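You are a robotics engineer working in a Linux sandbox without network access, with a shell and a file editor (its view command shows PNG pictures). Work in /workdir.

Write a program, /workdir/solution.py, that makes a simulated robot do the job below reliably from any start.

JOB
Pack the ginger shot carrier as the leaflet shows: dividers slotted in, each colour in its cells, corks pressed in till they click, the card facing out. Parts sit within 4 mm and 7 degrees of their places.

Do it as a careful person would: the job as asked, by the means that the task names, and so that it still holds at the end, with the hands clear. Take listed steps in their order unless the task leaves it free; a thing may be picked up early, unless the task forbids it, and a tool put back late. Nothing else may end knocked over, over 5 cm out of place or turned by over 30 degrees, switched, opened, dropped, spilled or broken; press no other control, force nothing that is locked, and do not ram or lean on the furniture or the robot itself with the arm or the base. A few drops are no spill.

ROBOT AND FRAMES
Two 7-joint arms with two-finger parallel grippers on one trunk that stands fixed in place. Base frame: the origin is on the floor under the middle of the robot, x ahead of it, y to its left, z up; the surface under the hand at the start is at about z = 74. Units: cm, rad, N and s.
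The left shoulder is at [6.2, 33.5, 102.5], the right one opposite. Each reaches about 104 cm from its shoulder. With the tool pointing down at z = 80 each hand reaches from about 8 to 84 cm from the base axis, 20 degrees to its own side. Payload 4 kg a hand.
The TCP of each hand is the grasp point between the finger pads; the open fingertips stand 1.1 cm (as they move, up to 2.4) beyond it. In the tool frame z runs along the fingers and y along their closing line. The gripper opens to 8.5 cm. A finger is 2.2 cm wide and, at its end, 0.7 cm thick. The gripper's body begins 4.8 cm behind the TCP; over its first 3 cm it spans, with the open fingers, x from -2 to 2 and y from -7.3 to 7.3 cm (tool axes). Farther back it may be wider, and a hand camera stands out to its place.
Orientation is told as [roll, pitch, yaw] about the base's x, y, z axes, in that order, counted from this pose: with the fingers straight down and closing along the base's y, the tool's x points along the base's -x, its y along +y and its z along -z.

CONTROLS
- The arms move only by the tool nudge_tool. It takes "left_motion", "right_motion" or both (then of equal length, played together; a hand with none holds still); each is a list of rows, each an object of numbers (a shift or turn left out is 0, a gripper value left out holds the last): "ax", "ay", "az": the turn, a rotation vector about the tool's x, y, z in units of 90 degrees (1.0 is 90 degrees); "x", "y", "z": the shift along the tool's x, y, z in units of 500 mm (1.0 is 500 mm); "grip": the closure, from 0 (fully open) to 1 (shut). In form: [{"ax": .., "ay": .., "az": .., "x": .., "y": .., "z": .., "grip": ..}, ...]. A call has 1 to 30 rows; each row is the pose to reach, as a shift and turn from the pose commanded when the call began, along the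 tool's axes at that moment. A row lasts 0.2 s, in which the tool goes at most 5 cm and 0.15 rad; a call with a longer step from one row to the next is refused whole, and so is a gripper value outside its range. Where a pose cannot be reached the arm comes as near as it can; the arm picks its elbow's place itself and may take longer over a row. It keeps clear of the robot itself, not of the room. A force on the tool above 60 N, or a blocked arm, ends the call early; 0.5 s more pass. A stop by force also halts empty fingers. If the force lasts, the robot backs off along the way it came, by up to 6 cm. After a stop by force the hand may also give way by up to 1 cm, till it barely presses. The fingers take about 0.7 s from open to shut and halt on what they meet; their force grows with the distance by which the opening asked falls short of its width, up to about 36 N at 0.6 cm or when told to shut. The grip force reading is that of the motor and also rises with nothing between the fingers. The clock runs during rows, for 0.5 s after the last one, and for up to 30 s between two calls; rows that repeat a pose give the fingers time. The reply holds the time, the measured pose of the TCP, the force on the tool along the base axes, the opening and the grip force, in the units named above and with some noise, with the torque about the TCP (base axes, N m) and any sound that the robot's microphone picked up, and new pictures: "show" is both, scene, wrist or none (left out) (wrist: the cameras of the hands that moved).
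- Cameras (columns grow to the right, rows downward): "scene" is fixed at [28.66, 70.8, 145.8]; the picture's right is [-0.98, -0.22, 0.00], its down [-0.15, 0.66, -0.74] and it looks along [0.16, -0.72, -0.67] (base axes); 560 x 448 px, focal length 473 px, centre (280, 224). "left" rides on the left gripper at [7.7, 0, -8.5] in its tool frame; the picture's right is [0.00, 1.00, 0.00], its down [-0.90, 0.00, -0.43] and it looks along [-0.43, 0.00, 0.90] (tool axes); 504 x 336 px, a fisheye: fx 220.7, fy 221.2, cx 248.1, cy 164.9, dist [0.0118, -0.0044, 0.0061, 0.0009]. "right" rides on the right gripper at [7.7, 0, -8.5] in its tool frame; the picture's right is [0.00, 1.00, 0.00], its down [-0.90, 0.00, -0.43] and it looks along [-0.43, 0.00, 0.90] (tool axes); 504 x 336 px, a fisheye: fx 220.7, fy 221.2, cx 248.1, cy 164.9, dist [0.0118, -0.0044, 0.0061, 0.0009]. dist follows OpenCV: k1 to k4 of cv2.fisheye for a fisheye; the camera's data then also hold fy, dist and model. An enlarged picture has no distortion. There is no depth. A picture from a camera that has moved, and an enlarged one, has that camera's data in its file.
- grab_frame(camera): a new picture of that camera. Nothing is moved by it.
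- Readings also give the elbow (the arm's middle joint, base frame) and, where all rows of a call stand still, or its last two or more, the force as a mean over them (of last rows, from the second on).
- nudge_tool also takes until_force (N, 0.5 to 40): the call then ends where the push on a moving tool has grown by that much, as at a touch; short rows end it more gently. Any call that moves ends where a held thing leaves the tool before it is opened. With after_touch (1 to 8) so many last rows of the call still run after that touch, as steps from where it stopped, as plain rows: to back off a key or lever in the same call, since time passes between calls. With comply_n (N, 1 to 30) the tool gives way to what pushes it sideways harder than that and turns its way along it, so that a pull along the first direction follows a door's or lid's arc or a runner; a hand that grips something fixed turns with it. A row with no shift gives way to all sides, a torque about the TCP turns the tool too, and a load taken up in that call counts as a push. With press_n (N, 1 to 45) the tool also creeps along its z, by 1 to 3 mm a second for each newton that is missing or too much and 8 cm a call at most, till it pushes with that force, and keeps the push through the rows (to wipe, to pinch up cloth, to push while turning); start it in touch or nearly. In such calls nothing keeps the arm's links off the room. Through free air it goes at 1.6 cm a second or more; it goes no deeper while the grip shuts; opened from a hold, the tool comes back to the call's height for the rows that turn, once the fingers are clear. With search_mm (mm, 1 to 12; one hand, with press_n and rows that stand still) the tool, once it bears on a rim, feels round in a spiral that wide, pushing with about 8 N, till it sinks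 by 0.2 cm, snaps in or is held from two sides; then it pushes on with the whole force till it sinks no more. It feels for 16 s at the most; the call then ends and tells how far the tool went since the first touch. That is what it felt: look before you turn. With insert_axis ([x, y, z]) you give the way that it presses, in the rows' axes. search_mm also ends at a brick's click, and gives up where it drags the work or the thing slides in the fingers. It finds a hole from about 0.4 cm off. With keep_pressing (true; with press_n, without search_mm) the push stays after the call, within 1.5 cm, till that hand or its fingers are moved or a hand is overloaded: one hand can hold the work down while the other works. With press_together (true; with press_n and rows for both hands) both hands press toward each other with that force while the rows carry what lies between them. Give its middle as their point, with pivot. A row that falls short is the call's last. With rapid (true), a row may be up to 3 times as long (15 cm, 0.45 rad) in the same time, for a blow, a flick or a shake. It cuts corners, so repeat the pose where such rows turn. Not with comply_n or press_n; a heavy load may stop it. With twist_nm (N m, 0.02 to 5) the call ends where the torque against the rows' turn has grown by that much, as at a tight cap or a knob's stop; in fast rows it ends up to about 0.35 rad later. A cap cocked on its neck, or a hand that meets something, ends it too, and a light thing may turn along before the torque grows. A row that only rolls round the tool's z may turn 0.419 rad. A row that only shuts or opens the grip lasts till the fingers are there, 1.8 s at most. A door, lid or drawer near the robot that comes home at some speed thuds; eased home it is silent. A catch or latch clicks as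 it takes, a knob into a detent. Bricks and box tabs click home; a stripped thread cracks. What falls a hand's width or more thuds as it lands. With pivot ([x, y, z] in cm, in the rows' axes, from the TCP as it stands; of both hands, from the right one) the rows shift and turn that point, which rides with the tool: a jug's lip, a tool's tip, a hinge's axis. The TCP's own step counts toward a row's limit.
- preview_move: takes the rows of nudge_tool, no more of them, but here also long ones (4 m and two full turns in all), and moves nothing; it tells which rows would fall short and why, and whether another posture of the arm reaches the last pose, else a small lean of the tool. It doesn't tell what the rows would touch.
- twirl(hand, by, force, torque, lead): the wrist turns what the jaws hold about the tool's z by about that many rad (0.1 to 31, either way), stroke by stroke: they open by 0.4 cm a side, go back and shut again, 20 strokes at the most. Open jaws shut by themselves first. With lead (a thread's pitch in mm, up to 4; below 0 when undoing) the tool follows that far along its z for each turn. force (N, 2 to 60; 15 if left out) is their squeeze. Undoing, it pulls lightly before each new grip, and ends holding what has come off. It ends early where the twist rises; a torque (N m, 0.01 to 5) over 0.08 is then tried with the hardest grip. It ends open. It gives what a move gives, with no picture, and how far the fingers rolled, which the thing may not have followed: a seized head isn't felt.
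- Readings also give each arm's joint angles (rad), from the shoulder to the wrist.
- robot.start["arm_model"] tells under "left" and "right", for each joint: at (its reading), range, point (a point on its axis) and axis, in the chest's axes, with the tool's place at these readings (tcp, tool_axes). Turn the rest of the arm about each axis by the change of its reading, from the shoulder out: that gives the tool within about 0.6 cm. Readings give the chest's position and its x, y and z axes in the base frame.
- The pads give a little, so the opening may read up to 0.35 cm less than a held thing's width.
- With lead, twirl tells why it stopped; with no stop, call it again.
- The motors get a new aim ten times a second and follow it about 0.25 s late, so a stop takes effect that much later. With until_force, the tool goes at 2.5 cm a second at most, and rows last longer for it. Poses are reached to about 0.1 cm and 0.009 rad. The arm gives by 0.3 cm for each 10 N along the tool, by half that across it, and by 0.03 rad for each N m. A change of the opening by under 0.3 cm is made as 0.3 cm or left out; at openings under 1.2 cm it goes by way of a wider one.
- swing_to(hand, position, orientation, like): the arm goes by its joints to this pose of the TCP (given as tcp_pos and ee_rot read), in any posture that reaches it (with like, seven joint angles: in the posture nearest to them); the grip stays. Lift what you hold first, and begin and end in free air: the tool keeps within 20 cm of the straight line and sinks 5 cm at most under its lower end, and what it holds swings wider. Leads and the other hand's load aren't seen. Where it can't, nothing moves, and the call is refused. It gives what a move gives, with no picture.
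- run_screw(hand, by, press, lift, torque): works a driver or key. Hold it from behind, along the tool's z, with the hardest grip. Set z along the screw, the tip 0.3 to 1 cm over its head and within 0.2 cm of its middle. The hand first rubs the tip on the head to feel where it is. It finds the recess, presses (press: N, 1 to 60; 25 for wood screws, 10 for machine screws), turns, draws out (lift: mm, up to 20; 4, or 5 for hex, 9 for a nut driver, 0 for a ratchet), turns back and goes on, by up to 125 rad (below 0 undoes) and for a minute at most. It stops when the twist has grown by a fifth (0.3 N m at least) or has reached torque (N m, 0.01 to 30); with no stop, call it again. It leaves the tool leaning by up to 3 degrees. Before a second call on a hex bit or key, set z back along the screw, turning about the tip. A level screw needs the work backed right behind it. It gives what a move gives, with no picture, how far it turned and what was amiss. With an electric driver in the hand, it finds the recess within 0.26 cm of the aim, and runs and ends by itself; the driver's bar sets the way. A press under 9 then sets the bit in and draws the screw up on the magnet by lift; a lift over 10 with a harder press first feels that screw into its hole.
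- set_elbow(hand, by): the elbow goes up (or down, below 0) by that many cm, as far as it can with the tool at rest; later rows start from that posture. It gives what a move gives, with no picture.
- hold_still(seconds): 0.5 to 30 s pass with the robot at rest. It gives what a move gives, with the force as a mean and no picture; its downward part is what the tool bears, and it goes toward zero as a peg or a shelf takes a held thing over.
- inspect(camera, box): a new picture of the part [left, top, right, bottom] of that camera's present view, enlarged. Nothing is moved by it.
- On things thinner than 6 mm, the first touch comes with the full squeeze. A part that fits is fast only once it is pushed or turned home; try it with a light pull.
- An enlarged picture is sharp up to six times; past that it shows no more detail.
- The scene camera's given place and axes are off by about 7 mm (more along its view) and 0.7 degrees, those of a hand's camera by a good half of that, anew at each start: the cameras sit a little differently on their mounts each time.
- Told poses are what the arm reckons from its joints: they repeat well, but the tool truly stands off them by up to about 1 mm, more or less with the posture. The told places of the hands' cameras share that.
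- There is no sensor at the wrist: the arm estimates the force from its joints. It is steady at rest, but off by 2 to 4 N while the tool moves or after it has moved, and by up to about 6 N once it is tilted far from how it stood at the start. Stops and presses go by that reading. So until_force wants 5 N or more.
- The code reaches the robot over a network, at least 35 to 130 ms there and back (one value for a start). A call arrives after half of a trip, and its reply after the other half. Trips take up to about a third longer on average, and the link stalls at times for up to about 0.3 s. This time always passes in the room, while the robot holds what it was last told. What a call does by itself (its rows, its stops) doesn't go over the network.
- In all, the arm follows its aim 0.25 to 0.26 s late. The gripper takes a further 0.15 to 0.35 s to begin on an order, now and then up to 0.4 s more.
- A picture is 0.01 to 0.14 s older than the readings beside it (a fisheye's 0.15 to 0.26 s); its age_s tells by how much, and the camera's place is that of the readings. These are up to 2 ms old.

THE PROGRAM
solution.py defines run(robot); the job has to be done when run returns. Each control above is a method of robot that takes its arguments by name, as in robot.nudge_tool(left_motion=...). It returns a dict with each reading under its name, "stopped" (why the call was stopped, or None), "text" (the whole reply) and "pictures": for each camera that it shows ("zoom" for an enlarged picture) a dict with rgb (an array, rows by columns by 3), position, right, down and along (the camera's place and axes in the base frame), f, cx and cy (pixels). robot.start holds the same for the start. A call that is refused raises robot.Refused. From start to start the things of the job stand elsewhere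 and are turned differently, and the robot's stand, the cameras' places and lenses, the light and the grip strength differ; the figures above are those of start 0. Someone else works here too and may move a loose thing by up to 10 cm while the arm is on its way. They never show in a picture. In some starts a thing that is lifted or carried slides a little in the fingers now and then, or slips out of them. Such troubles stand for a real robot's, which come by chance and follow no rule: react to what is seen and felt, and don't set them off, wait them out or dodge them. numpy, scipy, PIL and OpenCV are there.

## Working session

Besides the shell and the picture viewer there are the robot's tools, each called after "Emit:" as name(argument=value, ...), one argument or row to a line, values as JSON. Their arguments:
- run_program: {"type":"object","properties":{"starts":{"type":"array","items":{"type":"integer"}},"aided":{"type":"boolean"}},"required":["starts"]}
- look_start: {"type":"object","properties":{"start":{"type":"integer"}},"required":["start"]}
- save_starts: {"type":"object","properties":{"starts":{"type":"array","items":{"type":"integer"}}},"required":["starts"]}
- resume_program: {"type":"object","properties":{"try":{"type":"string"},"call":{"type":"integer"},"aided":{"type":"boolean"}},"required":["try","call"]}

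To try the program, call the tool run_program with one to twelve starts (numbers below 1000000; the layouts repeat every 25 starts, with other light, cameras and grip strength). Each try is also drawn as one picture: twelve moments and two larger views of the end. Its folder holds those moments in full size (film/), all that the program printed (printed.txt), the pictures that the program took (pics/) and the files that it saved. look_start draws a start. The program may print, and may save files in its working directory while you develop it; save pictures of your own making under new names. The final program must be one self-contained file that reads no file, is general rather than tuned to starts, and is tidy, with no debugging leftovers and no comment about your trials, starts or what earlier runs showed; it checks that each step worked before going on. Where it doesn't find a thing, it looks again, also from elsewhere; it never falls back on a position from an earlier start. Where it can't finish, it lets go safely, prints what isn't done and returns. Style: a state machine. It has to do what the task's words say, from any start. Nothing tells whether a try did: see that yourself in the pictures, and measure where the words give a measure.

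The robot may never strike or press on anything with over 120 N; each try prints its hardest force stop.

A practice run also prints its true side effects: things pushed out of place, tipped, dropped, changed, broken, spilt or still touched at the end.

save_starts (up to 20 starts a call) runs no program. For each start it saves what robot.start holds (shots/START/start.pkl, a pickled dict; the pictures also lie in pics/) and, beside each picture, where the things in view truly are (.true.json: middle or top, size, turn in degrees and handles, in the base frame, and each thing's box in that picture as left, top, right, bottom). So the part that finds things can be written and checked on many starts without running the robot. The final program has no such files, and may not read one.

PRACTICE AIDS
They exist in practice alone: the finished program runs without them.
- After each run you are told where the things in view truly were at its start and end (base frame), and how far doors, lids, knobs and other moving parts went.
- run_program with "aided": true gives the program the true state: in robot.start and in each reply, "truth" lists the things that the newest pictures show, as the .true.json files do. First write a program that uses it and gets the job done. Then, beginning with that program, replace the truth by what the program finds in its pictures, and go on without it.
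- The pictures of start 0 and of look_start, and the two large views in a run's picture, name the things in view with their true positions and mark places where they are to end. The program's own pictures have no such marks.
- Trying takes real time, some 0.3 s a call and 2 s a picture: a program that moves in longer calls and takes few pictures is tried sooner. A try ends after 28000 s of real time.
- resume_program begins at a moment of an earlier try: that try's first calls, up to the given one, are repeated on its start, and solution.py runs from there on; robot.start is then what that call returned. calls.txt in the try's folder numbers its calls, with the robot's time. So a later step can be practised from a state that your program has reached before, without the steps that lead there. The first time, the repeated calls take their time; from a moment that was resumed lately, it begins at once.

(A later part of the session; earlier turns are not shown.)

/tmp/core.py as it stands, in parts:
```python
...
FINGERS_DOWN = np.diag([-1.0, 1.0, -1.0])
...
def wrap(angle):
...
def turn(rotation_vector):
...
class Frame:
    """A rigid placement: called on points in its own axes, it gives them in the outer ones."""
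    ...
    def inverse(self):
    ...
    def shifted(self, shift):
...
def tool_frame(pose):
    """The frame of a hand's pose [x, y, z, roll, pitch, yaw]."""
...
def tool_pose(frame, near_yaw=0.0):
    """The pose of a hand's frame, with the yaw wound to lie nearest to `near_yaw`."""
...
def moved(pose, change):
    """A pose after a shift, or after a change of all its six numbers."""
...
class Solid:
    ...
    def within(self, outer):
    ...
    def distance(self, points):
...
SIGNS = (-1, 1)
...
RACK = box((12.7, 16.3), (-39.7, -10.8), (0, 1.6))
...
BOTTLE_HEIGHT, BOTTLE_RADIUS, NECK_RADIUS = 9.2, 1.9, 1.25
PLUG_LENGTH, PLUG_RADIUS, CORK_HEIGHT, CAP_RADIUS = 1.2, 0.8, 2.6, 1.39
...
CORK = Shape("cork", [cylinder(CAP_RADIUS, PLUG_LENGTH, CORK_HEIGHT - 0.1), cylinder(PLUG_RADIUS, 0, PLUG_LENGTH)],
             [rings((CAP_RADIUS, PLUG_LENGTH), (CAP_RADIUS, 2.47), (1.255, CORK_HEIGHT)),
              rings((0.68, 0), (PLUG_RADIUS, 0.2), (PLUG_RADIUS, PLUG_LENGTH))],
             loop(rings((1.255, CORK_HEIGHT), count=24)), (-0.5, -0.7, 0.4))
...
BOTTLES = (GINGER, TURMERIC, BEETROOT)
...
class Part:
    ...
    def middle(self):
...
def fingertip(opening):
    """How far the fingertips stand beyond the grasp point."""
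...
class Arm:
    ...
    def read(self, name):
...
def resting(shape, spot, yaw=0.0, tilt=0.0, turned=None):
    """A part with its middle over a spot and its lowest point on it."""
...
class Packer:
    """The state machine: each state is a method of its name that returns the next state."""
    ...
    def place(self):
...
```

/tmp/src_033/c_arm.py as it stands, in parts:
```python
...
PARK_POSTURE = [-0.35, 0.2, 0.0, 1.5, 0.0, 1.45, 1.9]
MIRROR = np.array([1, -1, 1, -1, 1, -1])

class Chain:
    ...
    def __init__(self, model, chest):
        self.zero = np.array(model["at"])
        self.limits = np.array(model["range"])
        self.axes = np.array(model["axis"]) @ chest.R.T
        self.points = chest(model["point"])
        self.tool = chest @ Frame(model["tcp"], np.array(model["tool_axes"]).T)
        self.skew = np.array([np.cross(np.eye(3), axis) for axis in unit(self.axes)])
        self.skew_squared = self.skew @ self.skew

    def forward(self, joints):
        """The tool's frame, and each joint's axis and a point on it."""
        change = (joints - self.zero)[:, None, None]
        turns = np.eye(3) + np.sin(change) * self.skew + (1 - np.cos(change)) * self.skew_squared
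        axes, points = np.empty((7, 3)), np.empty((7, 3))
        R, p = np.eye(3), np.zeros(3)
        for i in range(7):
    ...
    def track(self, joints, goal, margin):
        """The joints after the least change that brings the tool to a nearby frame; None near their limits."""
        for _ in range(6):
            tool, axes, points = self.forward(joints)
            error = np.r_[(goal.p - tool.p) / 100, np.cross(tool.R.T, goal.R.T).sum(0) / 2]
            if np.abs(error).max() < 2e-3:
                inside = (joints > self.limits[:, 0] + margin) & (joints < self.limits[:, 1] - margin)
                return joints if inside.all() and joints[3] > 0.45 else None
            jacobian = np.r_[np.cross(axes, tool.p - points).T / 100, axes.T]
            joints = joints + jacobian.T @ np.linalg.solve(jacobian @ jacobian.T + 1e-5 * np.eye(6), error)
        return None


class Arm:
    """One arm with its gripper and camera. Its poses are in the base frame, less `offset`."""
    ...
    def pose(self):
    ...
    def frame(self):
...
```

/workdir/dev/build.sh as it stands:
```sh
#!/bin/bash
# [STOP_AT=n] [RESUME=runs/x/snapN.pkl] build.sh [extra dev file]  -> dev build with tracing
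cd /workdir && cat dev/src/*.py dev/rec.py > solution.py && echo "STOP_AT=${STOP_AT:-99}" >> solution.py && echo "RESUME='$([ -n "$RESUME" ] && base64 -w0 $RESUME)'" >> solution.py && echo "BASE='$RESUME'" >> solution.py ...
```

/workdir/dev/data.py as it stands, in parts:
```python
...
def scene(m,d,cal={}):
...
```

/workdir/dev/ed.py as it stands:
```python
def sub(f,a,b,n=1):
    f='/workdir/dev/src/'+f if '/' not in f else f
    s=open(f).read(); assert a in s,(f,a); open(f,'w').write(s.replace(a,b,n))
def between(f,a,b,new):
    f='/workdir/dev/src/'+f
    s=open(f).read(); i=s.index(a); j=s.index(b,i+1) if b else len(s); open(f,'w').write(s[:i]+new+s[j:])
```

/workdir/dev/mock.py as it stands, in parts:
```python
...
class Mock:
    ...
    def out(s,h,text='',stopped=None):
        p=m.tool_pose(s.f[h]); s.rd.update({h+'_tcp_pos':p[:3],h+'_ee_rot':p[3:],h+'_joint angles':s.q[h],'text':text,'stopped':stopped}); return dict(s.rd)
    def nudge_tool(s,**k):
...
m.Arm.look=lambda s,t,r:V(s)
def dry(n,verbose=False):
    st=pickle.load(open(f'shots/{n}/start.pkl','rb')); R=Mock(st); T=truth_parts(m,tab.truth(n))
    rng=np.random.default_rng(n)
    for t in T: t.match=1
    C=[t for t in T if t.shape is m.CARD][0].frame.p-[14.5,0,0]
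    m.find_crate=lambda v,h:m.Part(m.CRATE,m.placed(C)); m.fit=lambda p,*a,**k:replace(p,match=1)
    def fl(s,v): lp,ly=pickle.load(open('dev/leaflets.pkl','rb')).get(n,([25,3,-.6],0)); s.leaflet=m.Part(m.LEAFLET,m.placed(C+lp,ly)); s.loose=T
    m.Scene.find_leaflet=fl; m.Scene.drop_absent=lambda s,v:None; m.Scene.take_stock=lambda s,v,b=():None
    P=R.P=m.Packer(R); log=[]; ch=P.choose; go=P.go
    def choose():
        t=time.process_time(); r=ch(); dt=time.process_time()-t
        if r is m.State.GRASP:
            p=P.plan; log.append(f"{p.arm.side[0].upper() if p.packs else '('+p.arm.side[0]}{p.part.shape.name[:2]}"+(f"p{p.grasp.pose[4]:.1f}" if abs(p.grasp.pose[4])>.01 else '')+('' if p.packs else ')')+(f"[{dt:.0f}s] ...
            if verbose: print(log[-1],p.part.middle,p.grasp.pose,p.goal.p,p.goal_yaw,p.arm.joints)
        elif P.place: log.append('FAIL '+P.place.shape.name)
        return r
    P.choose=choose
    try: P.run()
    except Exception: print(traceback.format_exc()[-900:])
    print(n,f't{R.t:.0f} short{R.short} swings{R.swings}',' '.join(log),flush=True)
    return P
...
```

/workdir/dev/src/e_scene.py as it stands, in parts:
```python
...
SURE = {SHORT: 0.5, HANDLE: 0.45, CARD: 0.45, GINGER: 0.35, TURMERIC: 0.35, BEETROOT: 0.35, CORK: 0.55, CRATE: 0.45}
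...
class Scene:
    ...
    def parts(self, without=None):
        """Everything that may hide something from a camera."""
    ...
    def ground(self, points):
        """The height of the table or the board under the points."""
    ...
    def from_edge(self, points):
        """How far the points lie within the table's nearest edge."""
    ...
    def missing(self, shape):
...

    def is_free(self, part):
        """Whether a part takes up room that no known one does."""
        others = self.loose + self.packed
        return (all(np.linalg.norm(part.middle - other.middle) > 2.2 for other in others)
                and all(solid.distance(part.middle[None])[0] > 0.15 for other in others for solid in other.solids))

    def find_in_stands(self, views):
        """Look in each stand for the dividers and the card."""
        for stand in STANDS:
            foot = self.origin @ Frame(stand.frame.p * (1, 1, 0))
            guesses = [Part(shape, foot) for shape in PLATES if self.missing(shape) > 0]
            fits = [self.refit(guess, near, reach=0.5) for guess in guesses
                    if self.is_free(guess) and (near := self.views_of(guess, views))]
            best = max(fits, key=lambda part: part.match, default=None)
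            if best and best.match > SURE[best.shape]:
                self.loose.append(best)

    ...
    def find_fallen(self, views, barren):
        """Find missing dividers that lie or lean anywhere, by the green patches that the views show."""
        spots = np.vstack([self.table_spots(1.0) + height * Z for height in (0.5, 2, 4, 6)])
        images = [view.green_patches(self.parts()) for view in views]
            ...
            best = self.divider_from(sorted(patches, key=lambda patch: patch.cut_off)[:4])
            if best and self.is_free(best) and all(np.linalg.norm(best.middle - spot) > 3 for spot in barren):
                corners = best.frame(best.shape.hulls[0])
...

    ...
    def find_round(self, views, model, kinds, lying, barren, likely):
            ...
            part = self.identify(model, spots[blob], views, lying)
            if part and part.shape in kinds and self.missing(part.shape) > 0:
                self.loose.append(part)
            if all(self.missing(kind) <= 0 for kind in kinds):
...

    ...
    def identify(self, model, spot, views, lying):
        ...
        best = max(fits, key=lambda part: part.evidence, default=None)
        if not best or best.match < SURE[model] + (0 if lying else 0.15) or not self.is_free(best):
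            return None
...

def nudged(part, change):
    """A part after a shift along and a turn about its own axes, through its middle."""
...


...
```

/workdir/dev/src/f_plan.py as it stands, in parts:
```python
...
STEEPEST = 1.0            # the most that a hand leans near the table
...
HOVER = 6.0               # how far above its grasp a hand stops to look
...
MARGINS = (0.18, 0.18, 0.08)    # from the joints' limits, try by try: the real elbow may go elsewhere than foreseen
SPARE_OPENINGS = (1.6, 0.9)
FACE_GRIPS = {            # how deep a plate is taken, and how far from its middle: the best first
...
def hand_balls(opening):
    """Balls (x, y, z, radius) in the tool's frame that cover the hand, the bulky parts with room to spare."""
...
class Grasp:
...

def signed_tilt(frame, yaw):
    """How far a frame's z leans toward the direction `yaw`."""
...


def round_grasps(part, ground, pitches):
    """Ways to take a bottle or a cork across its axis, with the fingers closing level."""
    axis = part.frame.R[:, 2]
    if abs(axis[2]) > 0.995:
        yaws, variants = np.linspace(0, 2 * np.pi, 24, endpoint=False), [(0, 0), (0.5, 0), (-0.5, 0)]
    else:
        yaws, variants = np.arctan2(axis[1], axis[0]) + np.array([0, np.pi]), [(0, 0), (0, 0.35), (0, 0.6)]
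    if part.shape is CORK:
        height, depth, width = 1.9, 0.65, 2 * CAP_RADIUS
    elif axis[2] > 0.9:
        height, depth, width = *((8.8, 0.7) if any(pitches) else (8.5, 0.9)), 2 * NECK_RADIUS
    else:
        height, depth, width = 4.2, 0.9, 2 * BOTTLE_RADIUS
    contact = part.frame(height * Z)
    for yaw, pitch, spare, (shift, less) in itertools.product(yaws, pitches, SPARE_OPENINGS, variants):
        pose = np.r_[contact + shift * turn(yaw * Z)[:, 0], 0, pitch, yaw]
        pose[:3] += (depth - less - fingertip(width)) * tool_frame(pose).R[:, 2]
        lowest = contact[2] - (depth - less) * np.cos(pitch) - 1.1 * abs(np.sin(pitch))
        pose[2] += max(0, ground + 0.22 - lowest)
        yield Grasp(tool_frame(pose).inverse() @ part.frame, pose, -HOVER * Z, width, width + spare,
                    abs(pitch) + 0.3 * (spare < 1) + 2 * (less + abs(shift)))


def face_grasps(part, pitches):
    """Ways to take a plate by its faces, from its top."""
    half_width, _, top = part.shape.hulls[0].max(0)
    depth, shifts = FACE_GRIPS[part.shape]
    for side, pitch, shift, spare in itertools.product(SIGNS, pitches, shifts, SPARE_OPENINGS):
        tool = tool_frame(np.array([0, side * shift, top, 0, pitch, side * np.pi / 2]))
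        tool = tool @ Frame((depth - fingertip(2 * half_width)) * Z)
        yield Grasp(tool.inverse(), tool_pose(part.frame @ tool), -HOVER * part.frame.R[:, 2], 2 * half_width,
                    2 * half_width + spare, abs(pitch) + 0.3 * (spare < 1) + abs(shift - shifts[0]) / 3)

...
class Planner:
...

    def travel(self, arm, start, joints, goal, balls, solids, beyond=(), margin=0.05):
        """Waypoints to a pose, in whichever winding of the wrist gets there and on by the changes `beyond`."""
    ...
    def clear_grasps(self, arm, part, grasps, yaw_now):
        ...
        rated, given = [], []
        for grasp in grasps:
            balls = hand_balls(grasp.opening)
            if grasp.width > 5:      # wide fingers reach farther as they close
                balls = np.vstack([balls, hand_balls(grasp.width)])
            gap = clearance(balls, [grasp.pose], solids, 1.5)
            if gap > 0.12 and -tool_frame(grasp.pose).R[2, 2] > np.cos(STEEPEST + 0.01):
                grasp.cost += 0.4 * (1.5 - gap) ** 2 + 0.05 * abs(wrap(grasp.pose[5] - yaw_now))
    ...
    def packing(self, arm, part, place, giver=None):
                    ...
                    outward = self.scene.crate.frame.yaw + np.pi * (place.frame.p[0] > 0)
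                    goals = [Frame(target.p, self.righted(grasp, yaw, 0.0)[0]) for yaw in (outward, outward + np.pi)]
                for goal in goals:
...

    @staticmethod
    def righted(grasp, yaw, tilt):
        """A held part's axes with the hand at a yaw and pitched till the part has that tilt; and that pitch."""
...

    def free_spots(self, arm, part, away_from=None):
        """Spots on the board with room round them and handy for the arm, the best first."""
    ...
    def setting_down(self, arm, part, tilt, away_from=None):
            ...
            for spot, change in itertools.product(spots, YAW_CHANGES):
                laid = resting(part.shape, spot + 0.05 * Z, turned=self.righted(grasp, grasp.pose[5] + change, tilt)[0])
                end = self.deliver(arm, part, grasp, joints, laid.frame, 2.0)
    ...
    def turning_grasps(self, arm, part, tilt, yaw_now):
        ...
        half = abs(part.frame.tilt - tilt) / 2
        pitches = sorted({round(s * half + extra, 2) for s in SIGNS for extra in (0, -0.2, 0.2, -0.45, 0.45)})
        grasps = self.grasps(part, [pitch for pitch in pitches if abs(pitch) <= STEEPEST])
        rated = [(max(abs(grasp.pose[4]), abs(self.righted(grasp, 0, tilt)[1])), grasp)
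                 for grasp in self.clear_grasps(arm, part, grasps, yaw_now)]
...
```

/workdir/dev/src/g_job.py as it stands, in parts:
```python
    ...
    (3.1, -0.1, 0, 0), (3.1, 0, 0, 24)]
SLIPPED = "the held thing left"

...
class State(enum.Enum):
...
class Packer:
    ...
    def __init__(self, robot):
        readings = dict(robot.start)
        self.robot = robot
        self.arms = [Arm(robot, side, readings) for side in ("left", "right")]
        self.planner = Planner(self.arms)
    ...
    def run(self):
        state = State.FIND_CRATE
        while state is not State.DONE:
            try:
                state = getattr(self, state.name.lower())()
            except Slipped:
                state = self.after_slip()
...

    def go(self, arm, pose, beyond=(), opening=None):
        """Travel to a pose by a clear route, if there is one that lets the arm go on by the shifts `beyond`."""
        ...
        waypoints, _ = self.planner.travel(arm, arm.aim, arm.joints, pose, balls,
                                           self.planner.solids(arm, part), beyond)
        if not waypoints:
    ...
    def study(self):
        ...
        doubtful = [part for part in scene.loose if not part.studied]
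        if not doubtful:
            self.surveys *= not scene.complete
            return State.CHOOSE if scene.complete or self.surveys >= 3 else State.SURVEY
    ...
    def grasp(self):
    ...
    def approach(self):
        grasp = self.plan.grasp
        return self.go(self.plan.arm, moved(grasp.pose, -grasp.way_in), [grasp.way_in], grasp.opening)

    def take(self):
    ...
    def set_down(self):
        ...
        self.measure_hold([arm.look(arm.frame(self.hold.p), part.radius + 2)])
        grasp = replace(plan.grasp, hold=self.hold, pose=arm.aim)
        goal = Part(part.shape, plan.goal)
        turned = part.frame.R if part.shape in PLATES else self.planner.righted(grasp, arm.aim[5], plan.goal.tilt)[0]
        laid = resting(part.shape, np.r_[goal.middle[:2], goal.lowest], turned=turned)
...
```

```bash
cd /workdir; cat > /tmp/e.py <<'E'
from ed import *
# reach filter
sub('c_arm.py','''        self.skew_squared = self.skew @ self.skew
''','''        self.skew_squared = self.skew @ self.skew
        tool, _, points = self.forward(np.r_[PARK_POSTURE[:3], STRAIGHTEST, PARK_POSTURE[4:]])
        self.wrist, self.span = tool.inverse()(points[5]), np.linalg.norm(points[5] - points[1])

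    def may_reach(self, tool):
        """Whether the wrist would be within the arm's span, with the tool in that frame."""
        return np.linalg.norm(tool(self.wrist) - self.points[1]) < self.span
''')
sub('c_arm.py','joints[3] > 0.45','joints[3] > STRAIGHTEST')
sub('c_arm.py','''MIRROR = np.array''','''STRAIGHTEST = 0.45                                               # the least bend of an elbow
MIRROR = np.array''')
between('f_plan.py','def signed_tilt(','def face_grasps(','''def round_grasps(part, ground, pitches):
    """Ways to take a bottle or a cork across its axis. The hand may lean round a lying one, to reach farther."""
    axis = part.frame.R[:, 2]
    if abs(axis[2]) > 0.995:
        yaws, variants = np.linspace(0, 2 * np.pi, 24, endpoint=False), [(0, 0), (0.5, 0), (-0.5, 0)]
    else:
        yaws, variants = np.arctan2(axis[1], axis[0]) + np.array([0, np.pi]), [(0, 0), (0, 0.35), (0, 0.6)]
    rolls = (0, -0.3, 0.3) if abs(axis[2]) < 0.2 else (0,)
    if part.shape is CORK:
        height, depth, width = 1.9, 0.65, 2 * CAP_RADIUS
    elif axis[2] > 0.9:
        height, depth, width = *((8.8, 0.7) if any(pitches) else (8.5, 0.9)), 2 * NECK_RADIUS
    else:
        height, depth, width = 4.2, 0.9, 2 * BOTTLE_RADIUS
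    contact = part.frame(height * Z)
    for yaw, pitch, roll, spare, (shift, less) in itertools.product(yaws, pitches, rolls, SPARE_OPENINGS, variants):
        leaned = Frame(contact, turn(yaw * Z) @ turn(roll * X))
        tool = leaned @ Frame(shift * X, turn(pitch * Y) @ FINGERS_DOWN) @ Frame((depth - less - fingertip(width)) * Z)
        lowest = contact[2] - (depth - less) * np.cos(pitch) - 1.1 * abs(np.sin(pitch))
        tool = tool.shifted(max(0, ground + 0.22 - lowest) * Z)
        yield Grasp(tool.inverse() @ part.frame, tool_pose(tool, yaw), -HOVER * leaned.R[:, 2], width, width + spare,
                    abs(pitch) + 10 * abs(roll) + 0.3 * (spare < 1) + 2 * (less + abs(shift)))


def righted(hold, yaw, tilt):
    """A held part's axes with the hand at a yaw and pitched till the part has that tilt; and that pitch."""
    ahead, _, up = FINGERS_DOWN @ hold.R[:, 2]
    pitch = min((wrap(s * tilt - np.arctan2(ahead, up)) for s in SIGNS), key=abs)
    return tool_frame(np.array([0, 0, 0, 0, pitch, yaw])).R @ hold.R, pitch


''')
between('f_plan.py','''    @staticmethod
    def righted(''','    def free_spots(','')
sub('f_plan.py','self.righted(grasp, yaw, 0.0)','righted(grasp.hold, yaw, 0.0)')
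sub('f_plan.py','self.righted(grasp, grasp.pose[5] + change, tilt)','righted(grasp.hold, grasp.pose[5] + change, tilt)')
sub('f_plan.py','self.righted(grasp, 0, tilt)','righted(grasp.hold, 0, tilt)')
sub('f_plan.py','''        for grasp in grasps:
            balls = hand_balls(grasp.opening)
''','''        for grasp in grasps:
            tool = tool_frame(grasp.pose)
            if not arm.chain.may_reach(tool) or -tool.R[2, 2] < np.cos(STEEPEST + 0.01):
                continue
            balls = hand_balls(grasp.opening)
''')
sub('f_plan.py','if gap > 0.12 and -tool_frame(grasp.pose).R[2, 2] > np.cos(STEEPEST + 0.01):','if gap > 0.12:')
sub('f_plan.py','for extra in (0, -0.2, 0.2, -0.45, 0.45)})','for extra in (0, -0.2, 0.2, -0.45, 0.45, 0.7)})')
sub('f_plan.py','round(s * half + extra, 2)','round(s * (half + extra), 2)')
sub('g_job.py','''        grasp = replace(plan.grasp, hold=self.hold, pose=arm.aim)
''','')
sub('g_job.py','self.planner.righted(grasp, arm.aim[5], plan.goal.tilt)','righted(self.hold, arm.aim[5], plan.goal.tilt)')
# false parts
between('e_scene.py','    def is_free(','    def find_in_stands(','''    def is_free(self, part):
        """Whether a part takes up room that nothing known does."""
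        solids = [solid for other in self.parts(self.leaflet) for solid in other.solids] + [RACK.within(self.origin)]
        core = 1.2 if part.shape in BOTTLES else 0.15
        return (all(np.linalg.norm(part.middle - other.middle) > 2.2 for other in self.loose + self.packed)
                and all(solid.distance(part.middle[None])[0] > core for solid in solids))

''')
sub('e_scene.py','''        if not best or best.match < SURE[model] + (0 if lying else 0.15) or not self.is_free(best):''',
'''        if not best or best.match < max(SURE[model] + 0.15 * (not lying), 0.42) or not self.is_free(best):''')
sub('e_scene.py','''            if part and part.shape in kinds and self.missing(part.shape) > 0:
''','''            if part and part.shape in kinds and self.missing(part.shape) > 0 and not near_any(part, barren):
''')
sub('e_scene.py','''self.is_free(best) and all(np.linalg.norm(best.middle - spot) > 3 for spot in barren):''','''self.is_free(best) and not near_any(best, barren):''')
sub('e_scene.py','''def nudged(part''','''def near_any(part, spots):
    return any(np.linalg.norm(part.middle - spot) < 3 for spot in spots)


def nudged(part''')
# bounds
sub('g_job.py','''SLIPPED = "the held''','''TIME_LIMIT = 2500.0       # s on the robot's clock
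MOST_STUDIES = 8          # close looks at doubtful parts after one survey
SLIPPED = "the held''')
sub('g_job.py','''        readings = dict(robot.start)
        self.robot = robot
        self.arms = [Arm(robot, side, readings) for side in ("left", "right")]''','''        self.readings = dict(robot.start)
        self.arms = [Arm(robot, side, self.readings) for side in ("left", "right")]''')
sub('g_job.py','''        while state is not State.DONE:
            try:''','''        while state is not State.DONE:
            if self.readings["clock"] > TIME_LIMIT and not self.hold:
                state = State.FINISH
            try:''')
sub('g_job.py','''        if not doubtful:
            self.surveys''','''        if not doubtful or len(self.barren) >= MOST_STUDIES:
            scene.loose = [part for part in scene.loose if part.studied]
            self.surveys''')
E
dev/P /tmp/e.py; grep -n "self.robot\b" dev/src/g_job.py dev/x_slip.py dev/trace.py; grep -n "signed_tilt\|righted" dev/src/*.py dev/*.py | cut -c1-150; grep -n "def unsnap" -A16 dev/data.py
```

```text
dev/x_slip.py:21:        done.add(k); rng=np.random.default_rng(int(abs(self.robot.start['pictures'].get('scene',{'f':1})['f'])*1000)+k*77+SEED)
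dev/src/f_plan.py:108:def righted(hold, yaw, tilt):
dev/src/f_plan.py:309:                    goals = [Frame(target.p, righted(grasp.hold, yaw, 0.0)[0]) for yaw in (outward, outward + np.pi)]
dev/src/f_plan.py:350:                laid = resting(part.shape, spot + 0.05 * Z, turned=righted(grasp.hold, grasp.pose[5] + change, tilt)[0])
dev/src/f_plan.py:376:        rated = [(max(abs(grasp.pose[4]), abs(righted(grasp.hold, 0, tilt)[1])), grasp)
dev/src/g_job.py:422:        turned = part.frame.R if part.shape in PLATES else righted(self.hold, arm.aim[5], plan.goal.tilt)[0]
69:def unsnap(m,f,R=None):
70-    class U(pickle.Unpickler):
71-        def persistent_load(s,p):
72-            if p[0]=='robot': return R
73-            if p[0]=='shape': return [v for v in vars(m).values() if isinstance(v,m.Shape) and v.name==p[1]][0]
74-            if p[0]=='cls': return vars(m)[p[1]]
75-    return U(open(f,'rb')).load()
```

```bash
cd /workdir; cat > /tmp/e.py <<'E'
from ed import *
sub('e_scene.py','''    def is_free(self, part):
        """Whether a part takes up room that nothing known does."""''','''    def is_free(self, part, core=0.15):
        """Whether a part's middle lies that far from all that is known."""''')
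sub('e_scene.py','''        core = 1.2 if part.shape in BOTTLES else 0.15
''','')
sub('e_scene.py','''        if not best or best.match < max(SURE[model] + 0.15 * (not lying), 0.42) or not self.is_free(best):
            return None
        if not lying and best.frame.tilt > 0.12:
''','''        if not best or best.match < max(SURE[model] + 0.15 * (not lying), 0.42):
            return None
        if not self.is_free(best, 0.15 if model is CORK else 1.2) or (not lying and best.frame.tilt > 0.12):
''')
sub('/workdir/dev/x_slip.py','self.robot.start','self.arms[0].robot.start')
sub('/workdir/dev/mock.py',"'text':text,","'clock':s.t,'text':text,")
sub('/workdir/dev/mock.py',"def dry(n,verbose=False):","def dry(n,verbose=False,hook=None):")
sub('/workdir/dev/mock.py',"lambda s,v,b=():None","lambda s,v,b=(),likely=():None")
sub('/workdir/dev/mock.py',"        t=time.process_time(); r=ch(); dt","        if hook: hook(P,log)\n        t=time.process_time(); r=ch(); dt")
sub('/workdir/dev/mock.py',"m.fit=lambda p,*a,**k:replace(p,match=1)","m.fit=lambda p,*a,**k:replace(p,match=1,points=99)")
E
dev/P /tmp/e.py; cat > dev/stress.py <<'E'
"""stress.py seed layouts : dry runs in which every round part is shifted by up to 10 cm just before its turn"""
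import sys,mock,numpy as np
from dataclasses import replace
m=mock.m; seed=int(sys.argv[1])
for n in sys.argv[2:]:
    rng=np.random.default_rng(seed*100+int(n)); done=set()
    def hook(P,log):
        S=P.scene
        if not P.place or P.place.shape in m.PLATES: return
        ps=[p for p in S.loose if p.shape is P.place.shape]; ps.sort(key=lambda p:(p.frame.tilt>.3,np.linalg.norm(p.middle-S.crate.middle)))
        p=ps[0]
        if id(p) in done or P.place in done: return
        done.update((id(p),P.place))
        if m.RACK.within(S.origin).distance(p.middle[None])[0]<2: return
        for _ in range(50):
            a=rng.uniform(0,6.28); d=rng.uniform(4,10)*np.array([np.cos(a),np.sin(a),0]); c=p.middle*[1,1,0]
            f=m.Frame(c+d,m.turn(rng.uniform(-.8,.8)*m.Z))@m.Frame(-c)@p.frame; q=replace(p,frame=f); pts=f(np.vstack(p.shape.hulls))
            if (abs(S.ground(pts)-S.ground(p.middle))<.1).all() and S.from_edge(pts).min()>1 and min(s.distance(pts).min() for s in [s for o in S.parts(p) for s in o.solids]+[m.RACK.within(S.origin)])>.7:
                p.frame=f; log.append(f"<{p.middle[0]:.0f},{p.middle[1]:.0f},T{np.degrees(f.tilt):.0f}>"); return
    mock.dry(int(n),False,hook)
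E
(dev/P stress.py 1 0 2 4 6 8 10 12 14 16 18 20 22 24 > /tmp/s1.txt 2>&1 &) ; timeout 500 dev/P stress.py 1 1 3 5 7 9 11 13 15 17 19 21 23 > /tmp/s2.txt 2>&1; sleep 20; cat /tmp/s1.txt /tmp/s2.txt | awk '{ if ($0 ~ /FAIL|Error|Trace/) print substr($0,1,22), "...", substr($0,length($0)-130); else print $1,$2,$3 }'
```

```text
0 t654 short0
2 t545 short0
4 t565 short0
6 t631 short0
8 t606 short0
10 t658 short0
12 t557 short0
14 t545 short0
16 t570 short0
18 t555 short0
20 t566 short0
22 t552 short0
1 t564 short0
3 t570 short0
5 t626 short0
7 t643 short0
9 t579 short0
11 t568 short0
state.name.lower())()  
File "/tmp/core.py", line
self.scene.follow_crate(self.look_round(self.scene.crate.middle, 19, 34))
~~~~~~~~~~~~~~~~~~~~~~~^^^^^^^^^^^^^^^^^^^^^^^^^^^^^^^^^^^^^^^^^^^^^^^^^^  
File "/tmp/core.py", line
for frame in
~~~~~~~~~~~~~^^^^^^^^^^^^^^^^^^^^^^^^^  
File "/tmp/core.py", line
scores = scan(views,
~~~~^^^^^^^^^^^^^^^^^^^^^^^^^^^^^^^^^^^^^^^^^^^^^^^^^^^^^^^^^^^^^  
File "/tmp/core.py", line
near = np.flatnonzero((np.abs(view.project(spots)
^^^^^^^^^^^^  
AttributeError: 'V' ob ... AttributeError: 'V' object has no attribute 'project'
  
13 t459 short0
15 t614 short0
17 t522 short0
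19 t591 short0
state.name.lower())()  
File "/tmp/core.py", line
self.scene.follow_crate(self.look_round(self.scene.crate.middle, 19, 34))
~~~~~~~~~~~~~~~~~~~~~~~^^^^^^^^^^^^^^^^^^^^^^^^^^^^^^^^^^^^^^^^^^^^^^^^^^  
File "/tmp/core.py", line
for frame in
~~~~~~~~~~~~~^^^^^^^^^^^^^^^^^^^^^^^^^  
File "/tmp/core.py", line
scores = scan(views,
~~~~^^^^^^^^^^^^^^^^^^^^^^^^^^^^^^^^^^^^^^^^^^^^^^^^^^^^^^^^^^^^^  
File "/tmp/core.py", line
near = np.flatnonzero((np.abs(view.project(spots)
^^^^^^^^^^^^  
AttributeError: 'V' ob ... AttributeError: 'V' object has no attribute 'project'
  
21 t410 short0
23 t563 short0
```

```bash
cd /workdir; grep -hE "^(13|21|24) " /tmp/s1.txt /tmp/s2.txt | cut -c1-500; cat > /tmp/t.py <<'E'
import sys; sys.argv=['x','1']
exec(open('/workdir/dev/stress.py').read().replace("for n in sys.argv[2:]","""
_pb=m.Packer.put_back
def pb(P):
    p=P.plan; print('PUT_BACK',p.arm.side,p.part.shape.name,p.packs,'grasp',p.grasp.pose,'aim',p.arm.aim,'goal',p.goal.p,p.goal.tilt,p.goal_yaw,'q',p.arm.joints,'margin',P.planner.margin); return m.State.FINISH
m.Packer.put_back=pb
for n in ('13','21')"""))
E
dev/P /tmp/t.py | cut -c1-400
```

```text
24 t578 short0 swings2 Lsh Lsh Lha <29,-5,T0> Rgi <32,15,T0> Lgi <39,-37,T0> Rtu <27,-33,T0> Rtup-0.3 <32,-15,T0> Rbe <34,11,T0> Lbe <34,-26,T0> Rcop-0.3 <51,-41,T0> Rco <64,-43,T0> Rco Rco <34,-43,T0> Rco <66,-43,T0> Rco Rca
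13 t459 short0 swings2 Lsh Lsh Lha <45,7,T0> Lgi <61,8,T0> Lgi <44,-28,T0> Rtu <61,-34,T0> Rtu <45,-13,T0> Rbe <43,-38,T0> Rbe <58,-18,T0> Rco <54,-22,T0> Rco Rco <55,-37,T0> Rco Rco
21 t410 short0 swings2 Lsh Lsh Lha <45,-23,T0> Rgi <42,26,T0> Lgi <42,-3,T0> Ltu <43,-21,T0> Rtu <58,21,T0> Lbe <62,-29,T0> Rbe <49,-23,T0> Rco <51,-26,T0> Rco <47,-35,T0> Rco
PUT_BACK right cork True grasp [ 54.893 -36.689  78.638   0.      0.     -6.283] aim [ 54.893 -36.689  78.638   0.      0.      0.   ] goal [55.55 -9.1  83.6 ] 0.0 -3.141592653589793 q [-0.283  0.776 -0.326  1.681  0.338  0.741  2.934] margin 0.18
13 t451 short0 swings2 Lsh Lsh Lha <45,7,T0> Lgi <61,8,T0> Lgi <44,-28,T0> Rtu <61,-34,T0> Rtu <45,-13,T0> Rbe <43,-38,T0> Rbe <58,-18,T0> Rco <54,-22,T0> Rco Rco <55,-37,T0> Rco Rco
PUT_BACK right cork True grasp [ 46.655 -35.139  78.638   0.      0.     -6.283] aim [ 46.655 -35.139  78.638   0.      0.      0.   ] goal [55.55 -4.   83.6 ] 0.0 -3.141592653589793 q [-0.25   0.648 -0.277  1.975  0.314  0.56   2.901] margin 0.18
21 t402 short0 swings2 Lsh Lsh Lha <45,-23,T0> Rgi <42,26,T0> Lgi <42,-3,T0> Ltu <43,-21,T0> Rtu <58,21,T0> Lbe <62,-29,T0> Rbe <49,-23,T0> Rco <51,-26,T0> Rco <47,-35,T0> Rco
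```

```bash
cd /workdir; cat > /tmp/e.py <<'E'
from ed import *
sub('g_job.py','def go(self, arm, pose, beyond=(), opening=None):','def go(self, arm, pose, beyond=(), opening=None, margin=LEAST_MARGIN):')
sub('g_job.py','self.planner.solids(arm, part), beyond)','self.planner.solids(arm, part), beyond, margin)')
sub('g_job.py','''        grasp = self.plan.grasp
        return self.go(self.plan.arm, moved(grasp.pose, -grasp.way_in), [grasp.way_in], grasp.opening)
''','''        """Go to where the hand stops to look, if it can be with the wrist wound as planned."""
        arm, grasp = self.plan.arm, self.plan.grasp
        return any(self.go(arm, moved(grasp.pose, -grasp.way_in), [grasp.way_in], grasp.opening, margin)
                   for margin in (self.planner.margin, LEAST_MARGIN))
''')
sub('f_plan.py','beyond=(), margin=0.05):','beyond=(), margin=LEAST_MARGIN):')
sub('f_plan.py','SPARE_OPENINGS =','LEAST_MARGIN = 0.05       # the same, for the move at hand\nSPARE_OPENINGS =')
E
dev/P /tmp/e.py; (dev/P stress.py 2 0 6 7 10 15 20 23 > /tmp/s1.txt 2>&1 &) ; timeout 500 dev/P stress.py 1 13 21  > /tmp/s2.txt 2>&1;  timeout 500 dev/P stress.py 3 10 10 5 3  >> /tmp/s2.txt 2>&1; sleep 25; cat /tmp/s1.txt /tmp/s2.txt | awk '{ if ($0 ~ /FAIL|Error|Trace/) print substr($0,1,22), "...", substr($0,length($0)-130); else print $1,$2,$3 }'; cat > /tmp/t.py <<'E'
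import sys,mock,numpy as np
from dataclasses import replace
m=mock.m
for pos,yaw in (((82.2,-38.3),-127),((86,-36),-90),((88,-33),0),((85,-40),90),((84,-28),180)):
    def hook(P,log):
        for p in P.scene.loose:
            if p.shape is m.TURMERIC and abs(p.middle[0]-78.5)<2 and abs(p.middle[1]+33)<2:
                p.frame=m.resting(p.shape,np.r_[pos,P.scene.origin.p[2]-1],np.radians(yaw),np.pi/2).frame
    mock.dry(10,False,hook)
E
dev/P /tmp/t.py | cut -c1-200
```

```text
0 t696 short0
6 t676 short0
7 t641 short0
10 t644 short0
13 t591 short0
21 t580 short0
10 t672 short0
10 t672 short0
5 t631 short0
3 t533 short0 swings4  ... 0> Rbe <42,38,T0> Lbe <48,-8,T0> Rco <52,-26,T0> Rco <72,-34,T0> Rco <53,-34,T0> Rco Rco <76,-11,T61> FAIL cork FAIL cork FAIL cork
10 t638 short0 swings2 Lsh Lsh Lha Lgi Rgi Rtu (rtup0.6) Rtu Rbe (lbe) (lbep0.6) Lbe Rco Rco Rco Rco Rco (rcop-0.8) (rcop-0.6) Rco Rca
10 t665 short0 swings3 Lsh Lsh Lha Lgi Rgi Rtu (rtu) (rtup0.8) Rtu Rbe (lbe) (lbep0.6) Lbe Rco Rco Rco Rco Rco (rcop-0.8) (rcop-0.6) Rco Rca
10 t669 short0 swings3 Lsh Lsh Lha Lgi Rgi Rtu (rtup0.5) (rtup-0.8) Rtu Rbe (lbe) (lbep0.6) Lbe Rco Rco Rco Rco Rco (rcop-0.8) (rcop-0.6) Rco Rca
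10 t670 short0 swings3 Lsh Lsh Lha Lgi Rgi Rtu (rtu) (rtup0.8) Rtu Rbe (lbe) (lbep0.6) Lbe Rco Rco Rco Rco Rco (rcop-0.8) (rcop-0.6) Rco Rca
10 t651 short0 swings3 Lsh Lsh Lha Lgi Rgi Rtu (rtup0.8) Rtu Rbe (lbe) (lbep0.6) Lbe Rco Rco Rco Rco Rco (rcop-0.8) (rcop-0.6) Rco Rca
```

```bash
cd /workdir; cat > /tmp/e.py <<'E'
from ed import *
sub('/workdir/dev/rec.py',"            s.n+=1\n","            s.n+=1\n            if _time.process_time()>900: raise RuntimeError('dev time limit')\n")
E
dev/P /tmp/e.py; timeout 200 dev/P stock.py '037_start210' '037_start206' '030_start7' 2>&1 | cut -c1-240; dev/build.sh
```

```text
037_start210 14s miss0 tu?(77,-33)T90 m0.62 e0.1 a0; be?(63,47)T88 m0.64 e0.2 a2; co?(47,-46)T180 m0.83 e0.2 a0;
      close: tu?(77,-33)T90 m0.67 e0.1 a0;
      close: be?(63,47)T90 m0.59 e0.1 a0;
      close: co?(47,-46)T180 m0.88 e0.2 a0;
037_start206 28s miss1 tu?(40,-45)T89 m0.75 e0.1 a1; co?(70,-30)T60 m0.80 e0.1 a0;
      close: tu?(40,-45)T91 m0.63 e0.1 a1; co?(37,-45)T180 m0.82 e0.1 a0;
      close: co?(70,-30)T60 m0.84 e0.1 a0;
030_start7 26s miss0 co?(73,-23)T180 m0.85 e0.1 a0; co?(45,-38)T90 m0.74 e0.1 a0; co?(70,-13)T91 m0.79 e0.1 a1;
      close: co?(45,-38)T90 m0.82 e0.1 a0;
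      close: co?(73,-23)T180 m0.85 e0.1 a0;
2124 solution.py
```

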